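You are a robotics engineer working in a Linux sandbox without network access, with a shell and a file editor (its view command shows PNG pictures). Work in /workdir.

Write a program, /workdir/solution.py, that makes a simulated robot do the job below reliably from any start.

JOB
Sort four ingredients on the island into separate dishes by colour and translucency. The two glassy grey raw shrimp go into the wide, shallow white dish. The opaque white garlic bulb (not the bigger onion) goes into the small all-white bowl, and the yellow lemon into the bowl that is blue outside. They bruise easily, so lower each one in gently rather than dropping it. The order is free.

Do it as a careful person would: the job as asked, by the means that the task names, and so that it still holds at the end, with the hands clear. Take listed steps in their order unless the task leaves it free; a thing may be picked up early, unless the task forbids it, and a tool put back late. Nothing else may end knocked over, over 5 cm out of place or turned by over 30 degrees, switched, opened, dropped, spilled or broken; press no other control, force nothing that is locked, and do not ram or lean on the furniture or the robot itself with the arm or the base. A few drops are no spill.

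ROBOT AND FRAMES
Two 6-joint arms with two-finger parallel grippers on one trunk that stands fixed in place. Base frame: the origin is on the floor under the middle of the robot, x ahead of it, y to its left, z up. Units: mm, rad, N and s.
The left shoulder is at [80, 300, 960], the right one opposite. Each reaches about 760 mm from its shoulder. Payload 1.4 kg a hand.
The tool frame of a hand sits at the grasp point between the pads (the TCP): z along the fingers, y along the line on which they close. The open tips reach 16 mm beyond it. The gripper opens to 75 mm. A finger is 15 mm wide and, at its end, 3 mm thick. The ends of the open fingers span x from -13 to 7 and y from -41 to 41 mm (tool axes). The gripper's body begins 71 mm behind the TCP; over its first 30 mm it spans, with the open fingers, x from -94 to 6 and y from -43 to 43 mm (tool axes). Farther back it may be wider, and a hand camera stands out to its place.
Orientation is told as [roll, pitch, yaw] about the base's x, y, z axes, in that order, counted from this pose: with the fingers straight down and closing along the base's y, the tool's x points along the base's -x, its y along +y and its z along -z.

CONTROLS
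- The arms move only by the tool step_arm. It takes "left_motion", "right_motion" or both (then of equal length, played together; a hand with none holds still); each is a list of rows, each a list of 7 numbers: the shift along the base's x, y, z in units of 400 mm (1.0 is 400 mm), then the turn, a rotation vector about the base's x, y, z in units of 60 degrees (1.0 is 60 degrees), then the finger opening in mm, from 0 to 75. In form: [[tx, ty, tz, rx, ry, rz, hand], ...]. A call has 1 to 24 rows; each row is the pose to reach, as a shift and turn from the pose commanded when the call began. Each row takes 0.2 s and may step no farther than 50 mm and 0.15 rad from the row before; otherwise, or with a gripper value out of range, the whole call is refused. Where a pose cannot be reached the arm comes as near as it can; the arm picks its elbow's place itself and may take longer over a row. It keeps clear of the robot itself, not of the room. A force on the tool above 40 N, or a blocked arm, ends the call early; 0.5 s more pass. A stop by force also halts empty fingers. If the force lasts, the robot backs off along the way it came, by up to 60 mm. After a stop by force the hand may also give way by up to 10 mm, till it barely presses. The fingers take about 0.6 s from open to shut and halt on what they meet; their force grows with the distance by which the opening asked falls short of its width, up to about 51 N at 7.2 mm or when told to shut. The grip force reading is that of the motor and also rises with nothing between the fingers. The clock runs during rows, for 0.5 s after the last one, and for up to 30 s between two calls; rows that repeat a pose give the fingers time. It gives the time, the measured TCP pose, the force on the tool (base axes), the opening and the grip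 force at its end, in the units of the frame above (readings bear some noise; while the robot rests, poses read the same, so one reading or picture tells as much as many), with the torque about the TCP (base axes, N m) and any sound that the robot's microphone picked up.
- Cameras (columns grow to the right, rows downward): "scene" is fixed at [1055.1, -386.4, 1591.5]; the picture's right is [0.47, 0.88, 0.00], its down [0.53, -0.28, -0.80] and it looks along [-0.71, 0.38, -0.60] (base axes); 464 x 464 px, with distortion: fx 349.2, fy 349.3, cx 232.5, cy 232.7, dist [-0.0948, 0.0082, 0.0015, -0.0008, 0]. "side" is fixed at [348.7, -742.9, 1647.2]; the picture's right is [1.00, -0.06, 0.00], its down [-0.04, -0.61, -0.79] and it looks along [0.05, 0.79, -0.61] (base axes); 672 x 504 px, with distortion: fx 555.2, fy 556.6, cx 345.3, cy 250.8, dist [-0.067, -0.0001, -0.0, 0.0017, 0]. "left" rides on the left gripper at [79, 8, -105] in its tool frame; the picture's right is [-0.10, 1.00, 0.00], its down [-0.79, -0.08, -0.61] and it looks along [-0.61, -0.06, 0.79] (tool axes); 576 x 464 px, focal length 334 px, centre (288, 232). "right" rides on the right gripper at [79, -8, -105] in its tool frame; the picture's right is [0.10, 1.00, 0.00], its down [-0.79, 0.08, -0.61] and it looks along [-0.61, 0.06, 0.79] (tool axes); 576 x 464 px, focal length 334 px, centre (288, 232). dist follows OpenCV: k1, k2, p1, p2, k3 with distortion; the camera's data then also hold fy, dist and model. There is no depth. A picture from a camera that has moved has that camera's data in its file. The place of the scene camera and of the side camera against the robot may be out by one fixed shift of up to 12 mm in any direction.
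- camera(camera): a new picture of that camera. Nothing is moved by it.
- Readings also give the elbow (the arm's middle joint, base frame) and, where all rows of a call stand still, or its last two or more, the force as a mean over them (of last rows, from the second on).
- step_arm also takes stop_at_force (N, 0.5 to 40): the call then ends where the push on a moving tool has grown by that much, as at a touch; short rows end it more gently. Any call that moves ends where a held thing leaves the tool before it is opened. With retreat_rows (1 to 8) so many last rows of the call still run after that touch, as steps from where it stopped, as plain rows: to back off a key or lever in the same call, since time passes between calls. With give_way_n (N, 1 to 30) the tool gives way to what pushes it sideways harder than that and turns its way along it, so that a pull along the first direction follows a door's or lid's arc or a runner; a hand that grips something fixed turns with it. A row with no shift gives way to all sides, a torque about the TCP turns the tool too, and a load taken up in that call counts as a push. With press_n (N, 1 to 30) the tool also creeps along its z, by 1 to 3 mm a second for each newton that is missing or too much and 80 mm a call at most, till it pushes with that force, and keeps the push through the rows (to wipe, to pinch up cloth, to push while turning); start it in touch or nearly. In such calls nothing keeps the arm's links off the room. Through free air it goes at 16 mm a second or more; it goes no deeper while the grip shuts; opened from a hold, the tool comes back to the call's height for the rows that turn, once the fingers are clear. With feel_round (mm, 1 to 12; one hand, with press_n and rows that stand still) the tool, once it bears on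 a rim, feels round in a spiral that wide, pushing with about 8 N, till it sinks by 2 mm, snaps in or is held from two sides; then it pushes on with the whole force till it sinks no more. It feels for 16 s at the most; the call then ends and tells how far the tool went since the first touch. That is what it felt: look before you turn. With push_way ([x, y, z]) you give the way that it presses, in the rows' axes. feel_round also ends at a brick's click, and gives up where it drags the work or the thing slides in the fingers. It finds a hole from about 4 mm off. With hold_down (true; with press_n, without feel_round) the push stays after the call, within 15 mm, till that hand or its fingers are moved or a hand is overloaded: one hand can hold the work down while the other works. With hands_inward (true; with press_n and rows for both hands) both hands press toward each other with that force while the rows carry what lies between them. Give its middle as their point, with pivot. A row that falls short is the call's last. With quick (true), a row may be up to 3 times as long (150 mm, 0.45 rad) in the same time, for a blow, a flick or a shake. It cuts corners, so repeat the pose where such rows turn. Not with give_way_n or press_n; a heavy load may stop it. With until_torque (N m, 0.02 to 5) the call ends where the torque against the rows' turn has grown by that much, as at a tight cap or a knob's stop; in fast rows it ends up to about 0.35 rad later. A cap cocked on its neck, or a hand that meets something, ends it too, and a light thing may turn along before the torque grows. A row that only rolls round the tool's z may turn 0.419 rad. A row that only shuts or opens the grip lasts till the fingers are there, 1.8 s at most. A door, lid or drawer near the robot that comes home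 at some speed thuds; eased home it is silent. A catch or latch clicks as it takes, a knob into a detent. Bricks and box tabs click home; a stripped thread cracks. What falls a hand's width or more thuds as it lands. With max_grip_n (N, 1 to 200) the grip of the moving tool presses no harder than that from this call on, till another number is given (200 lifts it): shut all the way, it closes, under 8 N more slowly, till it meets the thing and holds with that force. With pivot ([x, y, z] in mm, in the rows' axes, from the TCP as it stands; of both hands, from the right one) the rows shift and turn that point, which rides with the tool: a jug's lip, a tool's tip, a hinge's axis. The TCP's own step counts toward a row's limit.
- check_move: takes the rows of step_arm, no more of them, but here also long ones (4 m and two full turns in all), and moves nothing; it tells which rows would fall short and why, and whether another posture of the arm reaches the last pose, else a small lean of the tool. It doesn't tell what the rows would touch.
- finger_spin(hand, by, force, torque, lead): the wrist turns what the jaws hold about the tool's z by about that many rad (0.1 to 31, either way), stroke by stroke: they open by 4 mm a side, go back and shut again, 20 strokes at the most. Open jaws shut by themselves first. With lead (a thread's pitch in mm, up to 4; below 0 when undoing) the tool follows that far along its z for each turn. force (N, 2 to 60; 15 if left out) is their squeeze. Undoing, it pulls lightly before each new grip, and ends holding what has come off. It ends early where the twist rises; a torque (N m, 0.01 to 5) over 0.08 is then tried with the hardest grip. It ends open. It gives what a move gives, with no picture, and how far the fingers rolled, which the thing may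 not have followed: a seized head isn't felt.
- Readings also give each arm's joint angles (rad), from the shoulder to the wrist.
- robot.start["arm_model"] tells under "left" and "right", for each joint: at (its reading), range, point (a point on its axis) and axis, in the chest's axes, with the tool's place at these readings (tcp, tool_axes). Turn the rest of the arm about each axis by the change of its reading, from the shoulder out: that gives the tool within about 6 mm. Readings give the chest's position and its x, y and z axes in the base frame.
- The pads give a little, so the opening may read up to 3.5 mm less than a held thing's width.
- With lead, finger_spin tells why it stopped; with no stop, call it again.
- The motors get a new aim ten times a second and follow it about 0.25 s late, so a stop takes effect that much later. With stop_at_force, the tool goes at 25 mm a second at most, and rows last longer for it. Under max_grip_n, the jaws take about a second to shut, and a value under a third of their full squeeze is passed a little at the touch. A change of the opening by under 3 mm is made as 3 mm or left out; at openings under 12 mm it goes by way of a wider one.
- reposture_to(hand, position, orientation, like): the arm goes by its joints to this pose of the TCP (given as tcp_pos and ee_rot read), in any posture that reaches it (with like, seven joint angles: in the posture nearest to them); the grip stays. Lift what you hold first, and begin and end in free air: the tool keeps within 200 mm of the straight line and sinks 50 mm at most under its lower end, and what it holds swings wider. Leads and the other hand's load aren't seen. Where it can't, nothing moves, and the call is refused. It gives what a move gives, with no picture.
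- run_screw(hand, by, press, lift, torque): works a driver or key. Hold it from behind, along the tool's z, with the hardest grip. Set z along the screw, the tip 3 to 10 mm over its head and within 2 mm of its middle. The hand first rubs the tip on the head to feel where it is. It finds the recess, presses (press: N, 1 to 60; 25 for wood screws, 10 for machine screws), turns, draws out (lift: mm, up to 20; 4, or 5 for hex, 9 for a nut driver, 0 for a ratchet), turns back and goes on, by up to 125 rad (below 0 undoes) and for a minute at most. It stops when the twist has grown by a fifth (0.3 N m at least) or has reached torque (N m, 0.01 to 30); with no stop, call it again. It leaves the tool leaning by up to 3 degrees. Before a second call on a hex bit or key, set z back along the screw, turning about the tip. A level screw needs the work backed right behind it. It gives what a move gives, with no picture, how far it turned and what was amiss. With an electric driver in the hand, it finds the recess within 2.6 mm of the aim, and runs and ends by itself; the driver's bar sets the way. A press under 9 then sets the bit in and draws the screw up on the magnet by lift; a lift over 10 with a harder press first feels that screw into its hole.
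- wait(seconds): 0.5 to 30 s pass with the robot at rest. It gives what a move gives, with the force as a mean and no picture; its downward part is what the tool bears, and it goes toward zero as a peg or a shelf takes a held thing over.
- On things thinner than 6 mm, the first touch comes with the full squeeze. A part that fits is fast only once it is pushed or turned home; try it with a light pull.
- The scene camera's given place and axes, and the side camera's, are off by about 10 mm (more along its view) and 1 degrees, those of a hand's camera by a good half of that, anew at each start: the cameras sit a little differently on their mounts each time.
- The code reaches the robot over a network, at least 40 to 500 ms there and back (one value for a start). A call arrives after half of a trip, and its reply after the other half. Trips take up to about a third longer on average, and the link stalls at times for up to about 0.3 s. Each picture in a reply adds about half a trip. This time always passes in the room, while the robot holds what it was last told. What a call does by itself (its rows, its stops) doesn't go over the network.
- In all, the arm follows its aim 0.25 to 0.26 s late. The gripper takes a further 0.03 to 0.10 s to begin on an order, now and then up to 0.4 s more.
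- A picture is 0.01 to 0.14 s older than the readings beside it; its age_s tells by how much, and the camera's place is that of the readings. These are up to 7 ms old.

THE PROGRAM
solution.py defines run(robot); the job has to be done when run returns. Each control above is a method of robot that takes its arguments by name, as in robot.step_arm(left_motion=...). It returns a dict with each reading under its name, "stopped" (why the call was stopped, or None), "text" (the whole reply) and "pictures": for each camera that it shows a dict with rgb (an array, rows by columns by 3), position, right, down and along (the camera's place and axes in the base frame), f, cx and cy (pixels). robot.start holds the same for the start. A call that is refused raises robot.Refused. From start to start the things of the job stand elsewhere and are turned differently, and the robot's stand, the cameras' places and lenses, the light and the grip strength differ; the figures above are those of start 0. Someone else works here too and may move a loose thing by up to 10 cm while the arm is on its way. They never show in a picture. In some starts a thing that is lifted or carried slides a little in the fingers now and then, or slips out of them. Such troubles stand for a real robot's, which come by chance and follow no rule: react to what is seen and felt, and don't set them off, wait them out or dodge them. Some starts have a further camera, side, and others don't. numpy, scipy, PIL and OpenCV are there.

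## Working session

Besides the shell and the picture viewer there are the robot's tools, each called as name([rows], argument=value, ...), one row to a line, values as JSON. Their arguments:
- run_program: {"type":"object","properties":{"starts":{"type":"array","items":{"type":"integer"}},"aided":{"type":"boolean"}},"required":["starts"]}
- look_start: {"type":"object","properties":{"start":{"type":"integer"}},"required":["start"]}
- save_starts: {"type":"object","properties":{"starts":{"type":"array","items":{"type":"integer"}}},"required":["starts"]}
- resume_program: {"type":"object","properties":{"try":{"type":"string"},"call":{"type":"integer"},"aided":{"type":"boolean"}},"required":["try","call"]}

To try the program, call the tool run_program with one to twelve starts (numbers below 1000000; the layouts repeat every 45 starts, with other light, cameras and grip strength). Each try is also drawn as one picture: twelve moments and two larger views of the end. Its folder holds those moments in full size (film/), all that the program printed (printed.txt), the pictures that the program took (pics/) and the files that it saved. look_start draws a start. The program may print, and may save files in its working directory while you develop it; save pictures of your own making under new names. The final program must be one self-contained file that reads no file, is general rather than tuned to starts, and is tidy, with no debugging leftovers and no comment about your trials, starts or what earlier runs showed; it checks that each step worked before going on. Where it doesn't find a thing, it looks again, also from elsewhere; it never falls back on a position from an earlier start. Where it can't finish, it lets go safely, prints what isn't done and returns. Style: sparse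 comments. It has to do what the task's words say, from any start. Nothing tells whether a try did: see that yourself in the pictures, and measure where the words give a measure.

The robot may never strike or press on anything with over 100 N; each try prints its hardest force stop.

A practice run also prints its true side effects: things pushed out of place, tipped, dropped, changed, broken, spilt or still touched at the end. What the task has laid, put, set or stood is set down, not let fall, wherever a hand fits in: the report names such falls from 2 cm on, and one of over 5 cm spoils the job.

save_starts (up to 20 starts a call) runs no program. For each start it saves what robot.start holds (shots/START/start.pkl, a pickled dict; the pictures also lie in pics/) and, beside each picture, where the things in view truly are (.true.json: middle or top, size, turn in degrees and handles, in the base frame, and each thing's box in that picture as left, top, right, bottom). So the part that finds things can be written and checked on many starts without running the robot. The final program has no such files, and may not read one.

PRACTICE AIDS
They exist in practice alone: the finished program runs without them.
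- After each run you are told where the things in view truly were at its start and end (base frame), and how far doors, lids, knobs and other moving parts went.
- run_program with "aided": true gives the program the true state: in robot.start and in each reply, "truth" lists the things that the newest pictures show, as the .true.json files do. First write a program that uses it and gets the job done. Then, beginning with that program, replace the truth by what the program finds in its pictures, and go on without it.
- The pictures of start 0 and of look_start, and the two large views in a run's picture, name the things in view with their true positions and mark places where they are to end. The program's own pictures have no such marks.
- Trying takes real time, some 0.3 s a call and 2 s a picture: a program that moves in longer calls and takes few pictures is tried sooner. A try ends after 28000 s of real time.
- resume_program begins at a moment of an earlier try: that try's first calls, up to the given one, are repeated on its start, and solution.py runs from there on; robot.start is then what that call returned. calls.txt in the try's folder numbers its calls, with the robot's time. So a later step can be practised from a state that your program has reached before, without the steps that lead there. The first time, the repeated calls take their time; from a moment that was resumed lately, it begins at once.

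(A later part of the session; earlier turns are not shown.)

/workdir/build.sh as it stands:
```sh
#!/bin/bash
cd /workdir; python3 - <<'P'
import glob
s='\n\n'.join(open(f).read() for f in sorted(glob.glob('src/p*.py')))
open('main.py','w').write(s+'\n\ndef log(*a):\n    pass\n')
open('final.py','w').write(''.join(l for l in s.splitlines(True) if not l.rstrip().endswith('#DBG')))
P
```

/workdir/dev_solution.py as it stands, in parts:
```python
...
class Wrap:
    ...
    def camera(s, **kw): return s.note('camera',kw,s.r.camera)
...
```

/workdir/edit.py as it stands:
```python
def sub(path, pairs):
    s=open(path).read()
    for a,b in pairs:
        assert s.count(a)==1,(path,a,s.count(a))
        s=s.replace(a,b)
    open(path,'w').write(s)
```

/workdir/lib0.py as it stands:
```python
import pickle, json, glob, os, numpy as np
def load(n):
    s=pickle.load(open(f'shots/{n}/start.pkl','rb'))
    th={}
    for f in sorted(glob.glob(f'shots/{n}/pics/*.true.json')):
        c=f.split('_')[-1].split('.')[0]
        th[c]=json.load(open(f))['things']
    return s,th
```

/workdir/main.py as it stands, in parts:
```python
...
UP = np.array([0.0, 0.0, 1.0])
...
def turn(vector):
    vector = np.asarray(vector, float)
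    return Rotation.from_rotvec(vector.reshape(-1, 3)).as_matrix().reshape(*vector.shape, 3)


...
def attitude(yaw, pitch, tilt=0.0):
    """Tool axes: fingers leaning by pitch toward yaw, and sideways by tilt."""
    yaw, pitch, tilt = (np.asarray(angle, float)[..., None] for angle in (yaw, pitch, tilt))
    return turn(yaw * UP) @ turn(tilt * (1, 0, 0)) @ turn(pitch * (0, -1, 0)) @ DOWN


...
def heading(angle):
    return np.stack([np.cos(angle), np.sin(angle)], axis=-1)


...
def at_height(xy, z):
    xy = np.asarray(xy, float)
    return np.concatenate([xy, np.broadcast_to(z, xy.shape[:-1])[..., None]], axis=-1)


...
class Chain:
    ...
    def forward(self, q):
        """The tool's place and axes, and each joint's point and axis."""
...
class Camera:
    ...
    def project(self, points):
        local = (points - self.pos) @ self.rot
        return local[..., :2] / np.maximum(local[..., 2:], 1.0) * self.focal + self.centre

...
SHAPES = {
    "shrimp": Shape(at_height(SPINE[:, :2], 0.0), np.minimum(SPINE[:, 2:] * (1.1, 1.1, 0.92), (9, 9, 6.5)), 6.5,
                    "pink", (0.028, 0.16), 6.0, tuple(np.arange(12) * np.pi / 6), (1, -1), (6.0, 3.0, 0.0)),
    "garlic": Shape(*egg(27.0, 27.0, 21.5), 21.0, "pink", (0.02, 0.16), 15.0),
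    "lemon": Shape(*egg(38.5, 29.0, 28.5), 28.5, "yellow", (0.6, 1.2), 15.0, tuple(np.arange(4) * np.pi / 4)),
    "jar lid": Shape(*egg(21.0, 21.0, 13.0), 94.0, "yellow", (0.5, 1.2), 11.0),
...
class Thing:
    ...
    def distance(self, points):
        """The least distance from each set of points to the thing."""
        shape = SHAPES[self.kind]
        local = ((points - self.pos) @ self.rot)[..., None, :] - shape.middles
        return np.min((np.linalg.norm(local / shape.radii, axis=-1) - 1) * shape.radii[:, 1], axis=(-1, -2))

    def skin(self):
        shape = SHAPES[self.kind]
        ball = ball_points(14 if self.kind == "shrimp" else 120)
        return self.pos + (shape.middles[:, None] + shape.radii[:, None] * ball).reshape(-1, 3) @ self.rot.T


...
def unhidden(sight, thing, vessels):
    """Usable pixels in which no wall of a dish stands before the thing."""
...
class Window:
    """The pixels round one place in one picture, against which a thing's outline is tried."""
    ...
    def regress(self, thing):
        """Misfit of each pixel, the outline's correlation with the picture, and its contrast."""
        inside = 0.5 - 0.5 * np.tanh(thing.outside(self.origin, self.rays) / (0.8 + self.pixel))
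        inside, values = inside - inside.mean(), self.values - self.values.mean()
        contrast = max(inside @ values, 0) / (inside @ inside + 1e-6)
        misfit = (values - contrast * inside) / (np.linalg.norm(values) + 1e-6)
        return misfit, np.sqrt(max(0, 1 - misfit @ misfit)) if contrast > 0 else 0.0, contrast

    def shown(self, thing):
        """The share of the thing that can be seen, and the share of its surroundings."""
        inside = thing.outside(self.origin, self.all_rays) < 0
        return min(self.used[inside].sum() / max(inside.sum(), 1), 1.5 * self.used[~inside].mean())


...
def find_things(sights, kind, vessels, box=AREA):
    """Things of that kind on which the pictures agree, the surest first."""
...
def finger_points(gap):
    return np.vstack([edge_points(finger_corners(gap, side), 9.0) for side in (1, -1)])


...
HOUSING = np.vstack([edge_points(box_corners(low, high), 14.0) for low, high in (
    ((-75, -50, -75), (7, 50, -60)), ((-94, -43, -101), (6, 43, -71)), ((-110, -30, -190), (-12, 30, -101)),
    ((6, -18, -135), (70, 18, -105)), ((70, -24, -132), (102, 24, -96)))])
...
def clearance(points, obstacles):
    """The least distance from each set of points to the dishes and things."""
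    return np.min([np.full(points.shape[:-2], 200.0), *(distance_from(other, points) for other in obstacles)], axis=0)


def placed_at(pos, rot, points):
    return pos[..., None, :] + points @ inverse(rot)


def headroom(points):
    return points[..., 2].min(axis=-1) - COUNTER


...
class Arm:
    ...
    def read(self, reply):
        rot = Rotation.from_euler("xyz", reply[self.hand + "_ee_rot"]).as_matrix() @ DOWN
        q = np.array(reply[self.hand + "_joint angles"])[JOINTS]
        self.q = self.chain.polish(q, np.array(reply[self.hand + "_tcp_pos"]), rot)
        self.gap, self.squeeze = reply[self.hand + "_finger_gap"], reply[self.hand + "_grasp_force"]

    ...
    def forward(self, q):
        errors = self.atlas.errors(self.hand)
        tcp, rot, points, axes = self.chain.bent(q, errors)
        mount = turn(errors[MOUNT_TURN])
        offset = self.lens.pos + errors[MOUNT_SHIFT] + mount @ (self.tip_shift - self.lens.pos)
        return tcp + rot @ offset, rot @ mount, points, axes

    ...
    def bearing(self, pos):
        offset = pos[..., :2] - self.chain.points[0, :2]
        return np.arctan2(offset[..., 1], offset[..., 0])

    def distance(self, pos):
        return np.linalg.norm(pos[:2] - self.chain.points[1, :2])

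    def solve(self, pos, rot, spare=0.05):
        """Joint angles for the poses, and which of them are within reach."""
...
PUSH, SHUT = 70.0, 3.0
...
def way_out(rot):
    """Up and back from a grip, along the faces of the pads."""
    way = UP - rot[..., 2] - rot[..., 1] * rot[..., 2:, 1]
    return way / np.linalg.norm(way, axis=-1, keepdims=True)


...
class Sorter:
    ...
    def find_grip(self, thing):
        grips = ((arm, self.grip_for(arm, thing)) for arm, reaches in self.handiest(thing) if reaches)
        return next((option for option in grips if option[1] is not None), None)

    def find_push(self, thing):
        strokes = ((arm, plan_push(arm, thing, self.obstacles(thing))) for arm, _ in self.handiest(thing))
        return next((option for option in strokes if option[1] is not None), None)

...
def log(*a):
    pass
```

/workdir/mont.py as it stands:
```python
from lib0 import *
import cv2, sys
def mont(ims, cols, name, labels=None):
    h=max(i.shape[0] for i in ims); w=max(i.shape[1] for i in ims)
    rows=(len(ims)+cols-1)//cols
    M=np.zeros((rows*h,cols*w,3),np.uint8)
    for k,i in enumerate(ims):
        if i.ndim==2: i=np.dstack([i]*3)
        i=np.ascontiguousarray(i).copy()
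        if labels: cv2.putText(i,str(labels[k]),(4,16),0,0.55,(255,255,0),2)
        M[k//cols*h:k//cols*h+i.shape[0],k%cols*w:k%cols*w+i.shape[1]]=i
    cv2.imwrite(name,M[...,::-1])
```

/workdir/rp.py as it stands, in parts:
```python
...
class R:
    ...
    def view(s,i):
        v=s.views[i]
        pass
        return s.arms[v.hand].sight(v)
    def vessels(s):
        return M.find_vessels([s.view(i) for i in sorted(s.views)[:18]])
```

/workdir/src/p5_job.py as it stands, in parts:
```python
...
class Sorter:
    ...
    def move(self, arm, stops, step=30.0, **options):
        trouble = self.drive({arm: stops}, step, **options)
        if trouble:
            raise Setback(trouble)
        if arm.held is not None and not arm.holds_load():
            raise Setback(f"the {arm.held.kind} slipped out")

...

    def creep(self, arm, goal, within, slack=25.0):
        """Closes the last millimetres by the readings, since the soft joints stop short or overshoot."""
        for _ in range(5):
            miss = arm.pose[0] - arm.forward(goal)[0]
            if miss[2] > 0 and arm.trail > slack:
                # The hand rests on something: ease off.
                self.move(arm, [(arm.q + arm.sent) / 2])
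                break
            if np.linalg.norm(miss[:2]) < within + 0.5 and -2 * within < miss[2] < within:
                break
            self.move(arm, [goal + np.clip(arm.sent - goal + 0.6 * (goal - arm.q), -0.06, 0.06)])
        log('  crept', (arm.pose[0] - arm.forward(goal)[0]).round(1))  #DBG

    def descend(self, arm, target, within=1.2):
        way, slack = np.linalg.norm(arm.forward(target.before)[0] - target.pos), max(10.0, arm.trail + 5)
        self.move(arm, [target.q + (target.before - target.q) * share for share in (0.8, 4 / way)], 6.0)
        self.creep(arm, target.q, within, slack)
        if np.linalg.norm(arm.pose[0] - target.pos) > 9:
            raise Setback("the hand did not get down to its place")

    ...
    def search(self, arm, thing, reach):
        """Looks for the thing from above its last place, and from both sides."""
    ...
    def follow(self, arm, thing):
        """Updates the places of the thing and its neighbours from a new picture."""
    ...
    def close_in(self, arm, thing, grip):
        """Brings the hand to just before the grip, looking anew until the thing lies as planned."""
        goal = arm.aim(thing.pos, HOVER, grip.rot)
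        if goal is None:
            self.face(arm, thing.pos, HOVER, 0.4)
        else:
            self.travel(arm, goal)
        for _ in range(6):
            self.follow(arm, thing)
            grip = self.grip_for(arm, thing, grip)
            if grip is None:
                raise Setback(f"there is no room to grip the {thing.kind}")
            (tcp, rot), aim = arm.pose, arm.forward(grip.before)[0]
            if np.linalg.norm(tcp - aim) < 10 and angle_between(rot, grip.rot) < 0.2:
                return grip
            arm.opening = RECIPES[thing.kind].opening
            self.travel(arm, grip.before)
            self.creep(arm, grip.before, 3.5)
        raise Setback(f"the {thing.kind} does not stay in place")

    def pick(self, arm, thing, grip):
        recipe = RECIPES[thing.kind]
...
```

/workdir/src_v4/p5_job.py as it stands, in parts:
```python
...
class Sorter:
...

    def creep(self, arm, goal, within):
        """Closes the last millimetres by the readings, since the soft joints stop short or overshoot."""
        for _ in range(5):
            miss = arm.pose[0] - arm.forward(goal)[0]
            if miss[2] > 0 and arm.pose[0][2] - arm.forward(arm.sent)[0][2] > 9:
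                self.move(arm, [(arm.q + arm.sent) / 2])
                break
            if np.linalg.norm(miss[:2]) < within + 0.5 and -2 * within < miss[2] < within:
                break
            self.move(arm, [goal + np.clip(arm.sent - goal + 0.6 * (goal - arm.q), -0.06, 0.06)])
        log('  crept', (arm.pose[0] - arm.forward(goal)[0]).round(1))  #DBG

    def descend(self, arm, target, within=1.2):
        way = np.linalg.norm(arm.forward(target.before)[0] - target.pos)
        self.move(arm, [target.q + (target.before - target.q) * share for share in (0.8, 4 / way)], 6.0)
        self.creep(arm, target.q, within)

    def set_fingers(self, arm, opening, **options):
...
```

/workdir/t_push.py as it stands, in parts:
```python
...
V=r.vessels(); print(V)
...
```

```bash
cd /workdir && cat > t_d.py <<'E'
from rp import *
from mont import mont
r=R('runs/024_start99'); V=r.vessels(); vs=list(V.values()); ims=[]
for i in (77,79):
    s=r.view(i); im=s.rgb.copy()
    t=M.find_things([r.view(77)],'shrimp',vs,np.array([[400,-250],[600,-100]]))[0]
    w=M.Window(s,'shrimp',t.pos,M.unhidden(s,t,vs)); print(t.pos,w.shown(t),w.regress(t)[1:],w.used.mean())
    ims+=[im[:340],np.dstack([np.uint8((s.cues['pink'].astype(float)+.06)*1270)*M.unhidden(s,t,vs)]*3)[:340]]
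mont(ims,2,'view/a.png',[77,77,79,79])
E
python3 t_d.py
```

```text
[ 478.05726098 -145.34610325  916.5       ] 1.0 (np.float64(0.9215337623252899), np.float64(0.06875012859492306)) 1.0
[ 478.05726098 -145.34610325  916.5       ] 0.8006430868167203 (np.float64(0.5302541146843889), np.float64(0.04832220713415274)) 0.8973396998635743
```

View /workdir/view/a.png

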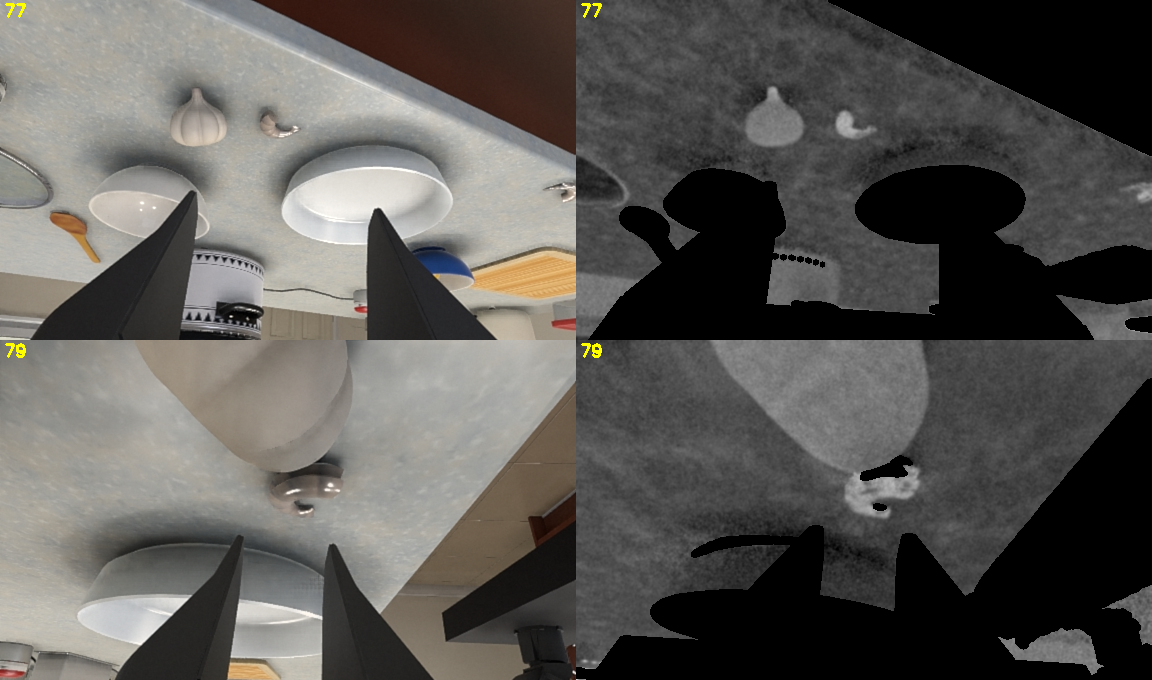

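```bash
cd /workdir && python3 - <<'E'
from edit import sub
sub('src/p5_job.py',[
("""    def creep(self, arm, goal, within, slack=25.0):
        \"\"\"Closes the last millimetres by the readings, since the soft joints stop short or overshoot.\"\"\"
        for _ in range(5):
""","""    def creep(self, arm, goal, within):
        \"\"\"Closes the last millimetres by the readings, since the soft joints stop short or overshoot.\"\"\"
        slack = np.clip(arm.trail + 4, 10, 18)
        for _ in range(6):
"""),
("""            self.move(arm, [goal + np.clip(arm.sent - goal + 0.6 * (goal - arm.q), -0.06, 0.06)])
""","""            gain = min(0.6, 6 / np.linalg.norm(miss))
            self.move(arm, [goal + np.clip(arm.sent - goal + gain * (goal - arm.q), -0.06, 0.06)])
"""),
("""        way, slack = np.linalg.norm(arm.forward(target.before)[0] - target.pos), max(10.0, arm.trail + 5)
""","""        way = np.linalg.norm(arm.forward(target.before)[0] - target.pos)
"""),
("""        self.creep(arm, target.q, within, slack)
""","""        self.creep(arm, target.q, within)
"""),
("""        for _ in range(6):
            self.follow(arm, thing)
""","""        for looks in range(6):
            last = thing.pos
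            self.follow(arm, thing)
"""),
("""            self.creep(arm, grip.before, 3.5)
        raise""","""            self.creep(arm, grip.before, 3.5)
            if looks > 1 and np.linalg.norm(thing.pos - last) < 4:
                return grip
        raise""")])
E
./build.sh; python3 -c "import main"; python3 - <<'E'
import glob,re,numpy as np,pickle
# trail at the start of each descent's creep and its growth, from the logs (free air)
g=[]
for d in sorted(glob.glob('/workdir/runs/019*')+glob.glob('/workdir/runs/02[0-2]*')):
    seq=[]
    for l in open(d+'/log.txt'):
        m=re.search(r'drive \w (\d+) \[(.*?)\] miss \[(.*?)\]',l)
        if m:
            z=float(m[3].split()[2])
            seq=seq+[z] if m[1]=='3' else [z]
        elif 'crept' in l and len(seq)>1:
            if max(seq)>np.clip(seq[0]+4,10,18) or max(seq)>8.5: g.append((d[-2:],seq))
print(g)
E
```

```text
[('79', [10.9, 5.7]), ('79', [10.9, 5.7, -8.3, -5.3]), ('79', [10.1, 2.5]), ('79', [7.0, 9.1, 4.8]), ('79', [8.8, 7.7, 6.0])]
```

run_program(starts=[99,79], aided=true)

```text
start 99: the program ran to its end; ended at 617 s after 295 calls; force stops 0; side effects: none; picture: runs/025_start99/film.png
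truly, at the start (base frame, mm): garlic bulb middle [506.0, -254.0, 936.0], turned 152.0 degrees; cereal bowl middle [647.0, -256.0, 944.0], turned 76.0 degrees; lemon middle [436.0, 454.0, 938.0], turned 57.0 degrees; cereal bowl middle [684.0, 276.0, 944.0], turned -11.0 degrees; peeled shrimp middle [474.0, -150.0, 916.0], turned -96.0 degrees; shrimp dish middle [540.0, 4.0, 932.0], turned 179.0 degrees; peeled shrimp middle [410.0, 240.0, 916.0], turned 93.0 degrees; oregano jar middle [540.0, -430.0, 960.0], turned 90.0 degrees; paprika jar middle [510.0, -500.0, 960.0], turned 90.0 degrees; lid middle [540.0, -430.0, 1004.0], turned 90.0 degrees; lid middle [510.0, -500.0, 1004.0], turned 90.0 degrees; salt shaker middle [530.0, -570.0, 954.0], turned 90.0 degrees; pepper mill middle [480.0, -650.0, 1000.0], turned 90.0 degrees
truly, at the end (base frame, mm): garlic bulb middle [642.0, -248.0, 938.0], turned 71.0 degrees; cereal bowl middle [647.0, -256.0, 944.0], turned 76.0 degrees; lemon middle [698.0, 274.0, 948.0], turned 3.0 degrees; cereal bowl middle [684.0, 276.0, 944.0], turned -11.0 degrees; peeled shrimp middle [587.0, -100.0, 916.0], turned -131.0 degrees; shrimp dish middle [540.0, 4.0, 932.0], turned 179.0 degrees; peeled shrimp middle [519.0, 44.0, 921.0], turned 39.0 degrees; lid middle [540.0, -430.0, 1004.0], turned 90.0 degrees; lid middle [510.0, -500.0, 1004.0], turned 90.0 degrees; oregano jar middle [540.0, -430.0, 960.0], turned 90.0 degrees; paprika jar middle [510.0, -500.0, 960.0], turned 90.0 degrees; salt shaker middle [530.0, -570.0, 954.0], turned 90.0 degrees; pepper mill middle [480.0, -650.0, 1000.0], turned 90.0 degrees
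truly, parts that move: kitchen timer's dial turns from 0 (shut) to 355 (open) degrees: 0 at the start, 0 to 0 on the way, 0 at the end; heat dial turns from 0 (shut) to 180 (open) degrees: 0 at the start, 0 to 0 on the way, 0 at the end
72 SETBACK carry HARNESS DROP
73 SETBACK HARNESS DROP
78 NOTE left outside garlic [ 475. -260.  931.]
90 SETBACK carry stopped in row 9 (right hand): the held thing left the tool; the comma
91 SETBACK stopped in row 9 (right hand): the held thing left the tool; the comma
95 NOTE left outside shrimp [582. -91. 916.]
109 SETBACK carry HARNESS DROP
110 SETBACK HARNESS DROP
114 NOTE left outside shrimp [463. 192. 916.]
126 SETBACK carry HARNESS DROP
127 SETBACK HARNESS DROP
130 NOTE left outside garlic [ 530. -256.  931.]
168 NOTE slide garlic 7.0
182 NOTE no plan [('shrimp', array([590., -91., 916.]))]
211 NOTE no plan [('shrimp', array([589., -91., 916.]))]
267 NOTE no plan [('shrimp', array([588., -91., 916.]))]
295 NOTE no plan [('shrimp', array([589., -91., 916.]))]
Not done: 1 shrimp not seen in the dish.

start 79: the program ran to its end; ended at 232 s after 133 calls; force stops 0; side effects: shrimp was dropped, not set down; lemon was dropped, not set down; picture: runs/025_start79/film.png
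truly, at the start (base frame, mm): garlic bulb middle [358.0, -166.0, 936.0], turned -3.0 degrees; cereal bowl middle [594.0, -157.0, 944.0], turned 130.0 degrees; lemon middle [483.0, 403.0, 938.0], turned 14.0 degrees; cereal bowl middle [738.0, 342.0, 944.0], turned 27.0 degrees; peeled shrimp middle [460.0, -62.0, 916.0], turned 86.0 degrees; shrimp dish middle [441.0, 106.0, 932.0], turned 84.0 degrees; peeled shrimp middle [588.0, 289.0, 916.0], turned -97.0 degrees; lid middle [460.0, -450.0, 1004.0], turned 90.0 degrees; paprika jar middle [460.0, -450.0, 960.0], turned 90.0 degrees; pepper mill middle [430.0, -600.0, 1000.0], turned 90.0 degrees; salt shaker middle [480.0, -520.0, 954.0], turned 90.0 degrees; lid middle [490.0, -380.0, 1004.0], turned 90.0 degrees; oregano jar middle [490.0, -380.0, 960.0], turned 90.0 degrees; hot sauce bottle middle [450.0, -700.0, 1001.0], turned 90.0 degrees
truly, at the end (base frame, mm): garlic bulb middle [604.0, -155.0, 944.0], turned -18.0 degrees; cereal bowl middle [594.0, -157.0, 944.0], turned 130.0 degrees; lemon middle [753.0, 361.0, 948.0], turned -105.0 degrees; cereal bowl middle [738.0, 342.0, 944.0], turned 27.0 degrees; peeled shrimp middle [445.0, 65.0, 921.0], turned 118.0 degrees; shrimp dish middle [441.0, 106.0, 932.0], turned 84.0 degrees; peeled shrimp middle [450.0, 157.0, 921.0], turned -143.0 degrees; lid middle [460.0, -450.0, 1004.0], turned 90.0 degrees; lid middle [490.0, -380.0, 1004.0], turned 90.0 degrees; paprika jar middle [460.0, -450.0, 960.0], turned 90.0 degrees; oregano jar middle [490.0, -380.0, 960.0], turned 90.0 degrees; salt shaker middle [480.0, -520.0, 954.0], turned 90.0 degrees; pepper mill middle [430.0, -600.0, 1000.0], turned 90.0 degrees
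truly, parts that move: heat dial turns from 0 (shut) to 180 (open) degrees: 0 at the start, 0 to 0 on the way, 0 at the end; kitchen timer's dial turns from 0 (shut) to 355 (open) degrees: 0 at the start, 0 to 0 on the way, 0 at the end
45 SETBACK carry HARNESS DROP
46 SETBACK HARNESS DROP
62 SETBACK carry HARNESS DROP
63 SETBACK HARNESS DROP
67 NOTE left outside garlic [ 348. -172.  931.]
80 SETBACK carry HARNESS DROP
81 SETBACK HARNESS DROP
```

```bash
cd /workdir && awk '($1>=78 && $1<=96)' runs/025_start99/log.txt | grep -v "crept\|spot garlic" | sed 's/np.float64//g; s/array//g; s/ F \[[^]]*\]//; s/  */ /g' | cut -c1-130; grep vessels runs/025_start99/log.txt | cut -c1-250 | head -2; cat t_push.py; cat > t_d.py <<'E'
from rp import *
from mont import mont
r=R('runs/025_start99'); V=r.vessels(); vs=list(V.values()); ims=[]
ids=[i for i in sorted(r.views) if 80<=i<=96]
for i in ids[-4:]:
    s=r.view(i); im=s.rgb.copy()
    for t in M.find_things([s],'shrimp',vs):
        for p in np.int32(s.camera.project(t.pos+M.SHAPES['shrimp'].middles@t.rot.T)): cv2.circle(im,tuple(p),1,(255,0,0),-1)
        print(i,t.pos,np.degrees(t.yaw),t.rot[2,2],t.score)
    ims+=[im[:320]]
mont(ims,2,'view/a.png',ids[-4:])
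E
python3 t_d.py
```

```text
 78 158.2 NOTE left outside garlic [ 475. -260. 931.]
 78 158.2 grip (([ 482.1, -154.4, 926.4]), ([ 0., -20., 56.]), (8.3))
 78 158.2 == shrimp right [ 478. -145. 916.]
 79 161.7 drive r 7 [ 442.6 -177.8 1040.5] miss [-1.1 -2.3 0.5] gap 74.8 0.1 
 80 161.7 spot shrimp [([0.1, -0.4, 0.0], 0, 0, (0.87))]
 80 161.7 grip (([ 482.2, -154.8, 926.4]), ([ -0., -20., 56.]), (8.3))
 81 165.7 drive r 6 [ 480.7 -161.6 959.7] miss [ 1.6 -2.2 1.8] gap 47.7 0.0 
 82 165.7 spot shrimp [([71.5, -43.1, 0.0], 79, 0, (0.86))]
 82 165.7 grip (([ 544.6, -175.9, 925.8]), ([ -0., -40., -27.]), (28.0))
 83 171.2 drive r 16 [ 536.2 -172.4 949.7] miss [ 1.3 -1.5 -6.1] gap 35.9 0.1 
 84 171.2 spot shrimp [([0.1, 2.3, 0.0], -4, 0, (0.83))]
 84 171.2 grip (([ 545.6, -173.3, 925.8]), ([ -0., -40., -32.]), (17.0))
 85 175.2 drive r 8 [ 545.3 -171. 934. ] miss [0.8 1.5 4.5] gap 35.9 0.1 
 86 176.7 drive r 3 [ 546.4 -171.9 930.3] miss [1.7 2. 5.7] gap 35.9 0.1 
 87 178.3 drive r 3 [ 545.7 -173. 925.8] miss [1.5 1.7 3.9] gap 35.6 0.0 
 88 181.7 drive r 3 [ 546.7 -173.8 925.6] miss [2.5 0.9 3.7] gap 14.1 5.9 
 89 184.1 drive r 7 [ 537.2 -170.1 943.1] miss [ 0.9 -2.5 -12.8] gap 14.1 6.9 
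 90 186.9 TEXT stopped in row 9 (right hand): the held thing left the tool; the commanded pose is now the measured one []
 90 186.9 drive r 14 [ 507.4 -91.3 1003.3] miss [ 32.2 -67.2 -23.7] gap 9.9 0.0 stopped in row 9 (right hand): the held thing left
 90 186.9 SETBACK carry stopped in row 9 (right hand): the held thing left the tool; the commanded pose is now the measured one
 91 188.4 drive r 3 [ 507. -91.2 1000.4] miss [-0.5 0.1 -3. ] gap 11.0 0.1 
 91 188.4 SETBACK stopped in row 9 (right hand): the held thing left the tool; the commanded pose is now the measured one
 92 190.2 drive r 3 [ 507. -91.2 1000.5] miss [-0.4 0.1 -2.8] gap 26.0 0.0 
 93 192.1 drive r 5 [ 501.2 -91.8 1031.3] miss [ 1. -1.3 -8.7] gap 26.0 0.2 
 94 194.7 drive r 8 [ 362.1 -160.4 1106.8] miss [ 3.2 0.5 -3.2] gap 75.0 0.1 
 95 194.7 spot shrimp [([67.5, 8.6, 0.0], -50, -1, (0.84))]
 95 194.7 NOTE left outside shrimp [582. -91. 916.]
 95 194.7 grip (([404.2, 259.1, 926.4]), ([ -0., -30., 23.]), (7.4))
 95 194.7 == shrimp left [409. 249. 916.]
 96 199.7 drive r 10 [ 262.6 -341.2 1078.8] miss [ 2.6 -1.2 -1.2] gap 75.0 0.1 
 32  50.5 vessels {'white bowl': ([653.4, -246.3], 0.88), 'dish': ([543.1, 11.6], 0.81), 'blue bowl': ([677.2, 284.8], 0.68)} jars [[547.0, -420.0], [517.0, -490.0]]
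211 438.2 vessels {'white bowl': ([656.1, -246.9], 0.86), 'dish': ([543.8, 10.9], 0.78), 'blue bowl': ([678.2, 285.4], 0.68)} jars [[520.0, -492.0], [549.0, -422.0]]
import rp,main as M,time,numpy as np
from scipy.spatial.transform import Rotation
r=rp.R(64); S=r.S
V=r.vessels(); print(V)
jars=[M.Thing('jar lid',np.array([519,-499,1004.]),np.eye(3)),M.Thing('jar lid',np.array([549,-430,1004.]),np.eye(3))]
obs=list(V.values())+jars
rng=np.random.default_rng(0)
e=lambda R:np.degrees(Rotation.from_matrix(R@M.DOWN).as_euler('xyz')).round()
for kind,name,rad in (('shrimp','white bowl',52),('shrimp','white bowl',70),('shrimp','dish',118),('lemon','blue bowl',88),('garlic','white bowl',78)):
  for ang in range(60,301,40):
    xy=V[name].xy+rad*M.heading(np.radians(ang))
    yaw=np.radians(ang+90) if kind=='lemon' else rng.uniform(0,6.28)
    th=M.Thing(kind,np.r_[xy,910+M.SHAPES[kind].rise],M.turn(M.UP*yaw))
    out=[]; t=time.time()
    for arm in S.arms:
        if arm.distance(th.pos)>700: continue
        g=M.plan_grip(arm,th,V[M.RECIPES[kind].vessel],obs)
        if g: out.append(f'{arm.hand[0]} grip {e(g.rot)} {g.cost:.0f}'); continue
        p=M.plan_push(arm,th,obs)
        out.append(f'{arm.hand[0]} push {e(p[0].rot)} {(p[1].spot-th.pos)[:2].round()} {p[0].cost:.0f}' if p else arm.hand[0]+' none')
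    print(kind,name,rad,ang,out,round(time.time()-t,1))
80 [ 478.09392272 -144.19196241  916.5       ] -97.98689238011191 0.9999999999999999 0.8687547381553334
82 [ 549.63596228 -187.25656277  916.5       ] -19.448686429843058 1.0 0.8642047731120541
84 [ 549.07538335 -184.83102366  916.5       ] -22.940311478371733 1.0 0.8242934718534867
95 [407.50152827 248.28662592 916.5       ] 86.42268223690299 1.0 0.8872808158128541
95 [581.62521029 -90.4432929  916.5       ] -39.5732392185025 -0.9999999999999999 0.7990116454048951
```

View /workdir/view/a.png

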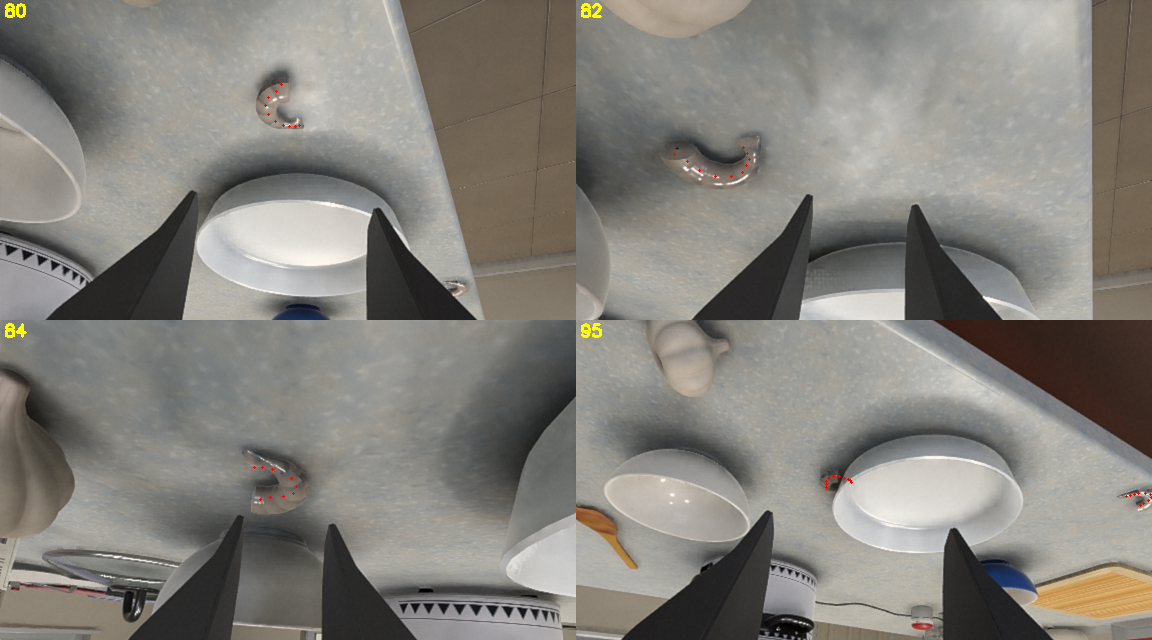

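```bash
cd /workdir && cat > t_d.py <<'E'
from rp import *
from mont import mont
r=R('runs/025_start99'); V=r.vessels(); vs=list(V.values()); ims=[]
for i in (80,82,84,95):
    s=r.view(i); im=s.rgb.copy()
    print(i,[(t['centre'],t['yaw'],t['tilt']) for t in r.truth[i] if 'peeled' in t['name'] and t['centre'][1]<0])
    for t in M.find_things([s],'shrimp',vs):
        if t.pos[1]>0: continue
        u,v=np.int32(s.camera.project(t.pos)); k=int(36*334/np.linalg.norm(s.camera.pos-t.pos))
        ims.append(cv2.resize(np.pad(im,((k,k),(k,k),(0,0)))[v:v+2*k,u:u+2*k],(280,280),interpolation=cv2.INTER_CUBIC))
        print('  ',t.pos.round(),round(np.degrees(t.yaw)),t.rot[2,2].round(),t.score)
mont(ims,4,'view/a.png',[80,82,84,95])
E
python3 t_d.py; cat t_grips.py
```

```text
80 [([474.0, -150.0, 916.0], -96.0, 4)]
   [ 478. -144.  916.] -98 1.0 0.8687547381553334
82 [([543.0, -196.0, 916.0], -14.0, 4)]
   [ 550. -187.  916.] -19 1.0 0.8642047731120541
84 [([543.0, -196.0, 916.0], -14.0, 4)]
   [ 549. -185.  916.] -23 1.0 0.8242934718534867
95 [([587.0, -100.0, 916.0], -131.0, 4)]
   [582. -90. 916.] -40 -1.0 0.7990116454048951
import glob,pickle,sys,numpy as np
for d in sorted(glob.glob('runs/0*_start*')):
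    if d<'runs/'+sys.argv[1]: continue
    try: L=pickle.load(open(d+'/log.pkl','rb'))
    except Exception: continue
    out=[]
    C=L['calls']
    for i,(n,k,r) in enumerate(C):
        if n=='step_arm' and 'max_grip_n' in k:
            h='left' if 'left_motion' in k else 'right'
            seq=[(C[j][2][h+'_finger_gap'],C[j][2][h+'_grasp_force']) for j in (i,i+1,i+2) if j<len(C) and C[j][0]=='step_arm']
            out.append(f"{k['max_grip_n']:.1f}{h[0]} "+'>'.join(f'{g}/{f}' for g,f in seq))
    print(d[5:],' | '.join(o for o in out))
```

View /workdir/view/a.png

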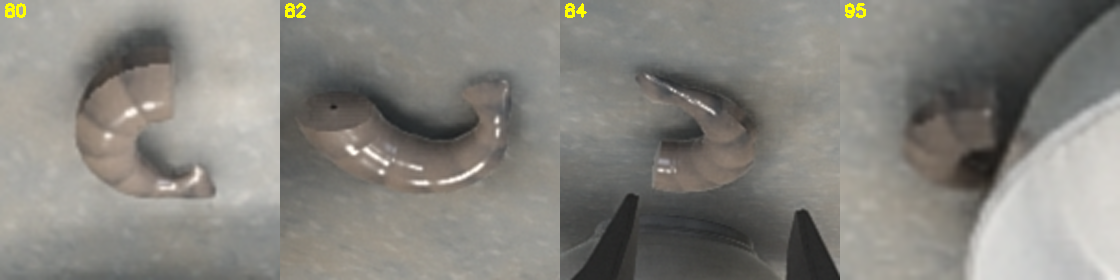

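```bash
cd /workdir && cat > t_push.py <<'E'
import rp,main as M,time,sys,numpy as np
from scipy.spatial.transform import Rotation
r=rp.R(sys.argv[1]); S=r.S
V=r.vessels(); obs=list(V.values()); print({k:v.xy.round().tolist() for k,v in V.items()})
S.vessels=V
rng=np.random.default_rng(0)
for kind,name in (('shrimp','dish'),('garlic','white bowl'),('lemon','blue bowl')):
  if kind not in sys.argv[2:]: continue
  for gap in (-3,4):
    out=[]; t=time.time()
    for ang in range(0,360,20):
        for k in range(2):
            side=rng.choice([1,1,-1]); rot=M.turn(M.UP*rng.uniform(0,6.28))*(1,side,side)
            for rad in range(170,30,-1):
                th=M.Thing(kind,np.r_[V[name].xy+rad*M.heading(np.radians(ang)),910+M.SHAPES[kind].rise],rot)
                if M.clearance(th.skin(),[V[name]])<gap: break
            if M.clearance(th.skin(),[o for o in obs if o is not V[name]])<0 or th.pos[0]<345: out.append('.'); continue
            out.append('G' if S.find_grip(th) else 'p' if S.find_push(th) else '-')
        out.append(' ')
    print(kind,'gap',gap,'rad',rad,''.join(out),round(time.time()-t),flush=True)
E
(timeout 570 python3 t_push.py runs/025_start99 shrimp > /tmp/p1.txt & timeout 570 python3 t_push.py runs/025_start99 garlic lemon > /tmp/p2.txt; wait); cat /tmp/p1.txt /tmp/p2.txt
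```

```text
{'white bowl': [655.0, -246.0], 'dish': [544.0, 12.0], 'blue bowl': [679.0, 287.0]}
shrimp gap -3 rad 114 -- -- -- pp pG pp Gp pp GG pG Gp Gp pp pG pp -- -- --  109
shrimp gap 4 rad 128 -- -- -- pp pG pG GG GG GG Gp GG GG GG pG pG -- -- --  127
{'white bowl': [655.0, -246.0], 'dish': [544.0, 12.0], 'blue bowl': [679.0, 287.0]}
garlic gap -3 rad 84 -- -- -- -- -- GG GG GG GG GG GG GG GG GG pp -- -- --  125
garlic gap 4 rad 91 -- -- -- -- -- GG GG GG GG GG GG GG GG GG GG -- -- --  132
lemon gap -3 rad 100 -- -- -- -- pG pp pG Gp Gp pG GG GG GG Gp pp -- -- --  97
lemon gap 4 rad 107 -- -- -- -p pp Gp pp pp GG pG GG Gp Gp Gp pp -- -- --  109
```

```bash
cd /workdir && for f in $(grep -l "held thing left\|slipped out" runs/01[0-9]*/log.txt runs/02*/log.txt); do python3 - $f <<'E'
import sys,re
L=open(sys.argv[1]).read().splitlines(); kind=None; prev=[]
for l in L:
    if ' == ' in l: kind=l.split()[3]
    m=re.search(r'drive \w (\d+) \[(.*?)\].*gap ([\d.]+) ([\d.]+)(.*)',l)
    if m:
        if 'held thing left' in m[5]: print(sys.argv[1][5:-8],l.split()[0],kind,prev[-3:],m[5][:19],'z',m[2].split()[2])
        prev.append(f'{m[3]}/{m[4]}')
E
done; grep -c "NOTE slide" runs/019*/log.txt runs/02*/log.txt | grep -v ":0"; python3 t_grips.py 019 | tr '|' '\n' | grep -o "7.0[lr] [0-9.]*" | awk '{print int($2)}' | sort -n | uniq -c | tr '\n' ';'
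```

```text
010_start49 44 shrimp ['47.9/0.1', '47.9/0.0', '15.6/3.3']  stopped in row 7 ( z 957.1
010_start61 45 shrimp ['48.0/0.2', '18.4/3.0', '18.4/2.4']  stopped in row 6 ( z 996.1
011_start64 93 shrimp ['48.0/0.1', '18.6/2.5', '18.6/2.5']  stopped in row 5 ( z 996.
013_start64 93 shrimp ['48.0/0.1', '18.6/2.5', '18.6/2.5']  stopped in row 5 ( z 996.
014_start64 93 shrimp ['48.0/0.1', '18.6/2.5', '18.6/2.5']  stopped in row 5 ( z 996.
015_start66 142 shrimp ['47.5/0.0', '14.9/5.3', '14.9/5.7']  stopped in row 7 ( z 995.3
015_start67 152 shrimp ['17.1/7.6', '17.1/7.2', '17.1/6.7']  stopped in row 3 ( z 948.
015_start69 153 shrimp ['14.8/2.7', '14.8/3.0', '14.8/3.0']  stopped in row 3 ( z 934.2
015_start69 154 shrimp ['14.8/3.0', '14.8/3.0', '12.1/25.2']  stopped in row 8 ( z 1039.9
020_start85 112 shrimp ['37.0/0.1', '17.0/5.3', '17.0/4.7']  stopped in row 10  z 1015.9
022_start90 88 shrimp ['36.0/0.0', '19.1/5.1', '19.1/5.0']  stopped in row 17  z 1018.9
023_start95 211 lemon ['75.0/0.1', '75.0/0.0', '44.2/9.8']  stopped in row 3 ( z 965.8
025_start99 90 shrimp ['35.6/0.0', '14.1/5.9', '14.1/6.9']  stopped in row 9 ( z 1003.3
runs/019_start74/log.txt:2
runs/025_start99/log.txt:1
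      1 13;      5 14;     11 15;     27 16;     12 17;     17 18;      2 19;      1 20;      1 21;
```

```bash
cd /workdir && cat > t_brute.py <<'E'
import rp,main as M,time,sys,numpy as np
from main import *
r=rp.R(sys.argv[1]); S=r.S
V=r.vessels(); obs=list(V.values()); S.vessels=V
rng=np.random.default_rng(0)
def brute(arm,thing,push,N=30000):
    ways=at_height(heading(np.arange(24)*np.pi/12),0.0); skin=thing.skin()
    track=clearance(skin+np.linspace(0,push,5)[:,None,None,None]*ways[:,None],obs)
    free=np.flatnonzero(track.min(axis=0)>min(track[0,0],0)-3)
    index=rng.choice(free,N); sw,pi,ti,aside=(rng.uniform(a,b,N) for a,b in((-2.2,2.2),(-.7,1.),(-1.1,1.1),(-14,14)))
    way,rot=ways[index],attitude(arm.bearing(thing.pos)+sw,pi,ti)
    behind=np.max((thing.pos-skin)@ways.T,axis=0)[index]+14
    pos=thing.pos-behind[:,None]*way+aside[:,None]*np.cross(UP,way)-13*rot[...,2]
    fingers=finger_points(SHUT); tips=placed_at(pos,rot,fingers[fingers[:,2]>15])
    pos[:,2]+=max(thing.bottom+2,thing.pos[2]-12)-tips[...,2].min(axis=1)
    b=np.flatnonzero(clearance(placed_at(pos,rot,fingers),obs)>2); n=[len(b)]
    b=b[arm.solve(pos[b],rot[b])[1]]; n.append(len(b))
    h=placed_at(pos[b],rot[b],HOUSING); b=b[(clearance(h,obs)>2)&(headroom(h)>6)]; n.append(len(b))
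    back,stroke=60*way_out(rot),(push+10)*way
    c=np.array([pos+back,pos,pos+stroke,pos+stroke+back])
    hand=placed_at(np.linspace(c[:-1,b],c[1:,b],3),rot[b],np.vstack([fingers,HOUSING]))
    b=b[(clearance(hand,obs).min(axis=(0,1))>2)&(clearance(hand[:,0],[thing]).min(axis=0)>-2)]; n.append(len(b))
    for k in (0,2,3): b=b[arm.solve(c[k,b],rot[b])[1]]
    n.append(len(b))
    return n,[(int(index[i]*15),*np.round([sw[i],pi[i],ti[i],aside[i]],1).tolist()) for i in b[:2]]
for kind,name,rad,angs in (('shrimp','dish',116,(-66,-50,-30,45)),('garlic','white bowl',86,(80,60,-60,-40)),('lemon','blue bowl',102,(50,-60))):
    for ang in angs:
        th=Thing(kind,np.r_[V[name].xy+rad*heading(np.radians(ang)),910+SHAPES[kind].rise],turn(UP*np.radians(-131+66+ang if kind=='shrimp' else ang+90)))
        for arm in S.arms:
            if arm.distance(th.pos)<700: print(kind,ang,arm.hand[0],round(arm.distance(th.pos)),brute(arm,th,45),flush=True)
E
timeout 500 python3 t_brute.py runs/025_start99
```

```text
shrimp -66 l 645 ([2522, 21, 1, 0, 0], [])
shrimp -66 r 551 ([2429, 643, 251, 16, 9], [(15, -1.8, -0.1, 0.8, -8.0), (0, -1.9, -0.1, 0.8, -11.8)])
shrimp -50 l 657 ([2375, 0, 0, 0, 0], [])
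shrimp -50 r 583 ([2306, 233, 73, 2, 0], [])
shrimp -30 l 662 ([2893, 0, 0, 0, 0], [])
shrimp -30 r 619 ([2728, 64, 1, 0, 0], [])
shrimp 45 l 583 ([2907, 226, 35, 4, 0], [])
shrimp 45 r 673 ([3126, 0, 0, 0, 0], [])
garlic 80 r 606 ([5151, 318, 98, 8, 1], [(15, 0.5, 0.6, -0.7, 9.0)])
garlic 60 r 631 ([6428, 149, 15, 0, 0], [])
garlic -60 r 618 ([6494, 378, 156, 34, 10], [(0, -1.5, -0.1, 0.8, -10.4), (345, -1.1, -0.0, 1.0, -6.1)])
garlic -40 r 641 ([5989, 108, 33, 2, 0], [])
lemon 50 l 668 ([10218, 539, 273, 35, 5], [(345, 1.7, -0.4, -0.9, 6.3), (330, 1.4, 0.1, -0.9, 9.1)])
lemon -60 l 658 ([10113, 643, 239, 28, 1], [(0, -1.5, -0.1, 0.8, 0.9)])
```

```bash
cd /workdir && echo '{}' > dev.json && cp -r src src_v5 && ./build.sh && cp final.py solution.py && python3 -c "import solution" && awk 'length>120' solution.py | wc -l; grep -n "#" solution.py | grep -v "# ------" | cut -c1-150
```

```text
0
22:# An arm's unknowns and their spread: joint zeros, sag, camera shift and turn, shoulder shift.
438:# Inner wall of each kind of dish, from the middle to the rim: radius, height over the counter.
602:# Along a shrimp from head to tail: x, y, radius.
809:# Sections of a finger: z, front x, thickness.
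835:# The rails, the body, the wrist, the camera's stalk and the camera.
1103:    # For a far bowl the fingers lie nearly level, so the thing has to hang from their tips to get down into it.
1256:# Poses of the left hand from which the counter is searched: x, y, z, yaw, pitch. The right hand mirrors them.
1260:# How each further search differs from the first.
1262:# Further looks at one place: the hand's swivel, and how far short of the place it aims.
1276:    # ---- moving
1319:                # The hand rests on something: ease off.
1365:        # Close to the shoulder the hand has to look down more steeply, from lower.
1373:    # ---- looking
1393:            # The picture does not tie in with the counter: lift the hand a little, come back and take another.
1496:    # ---- handling
```

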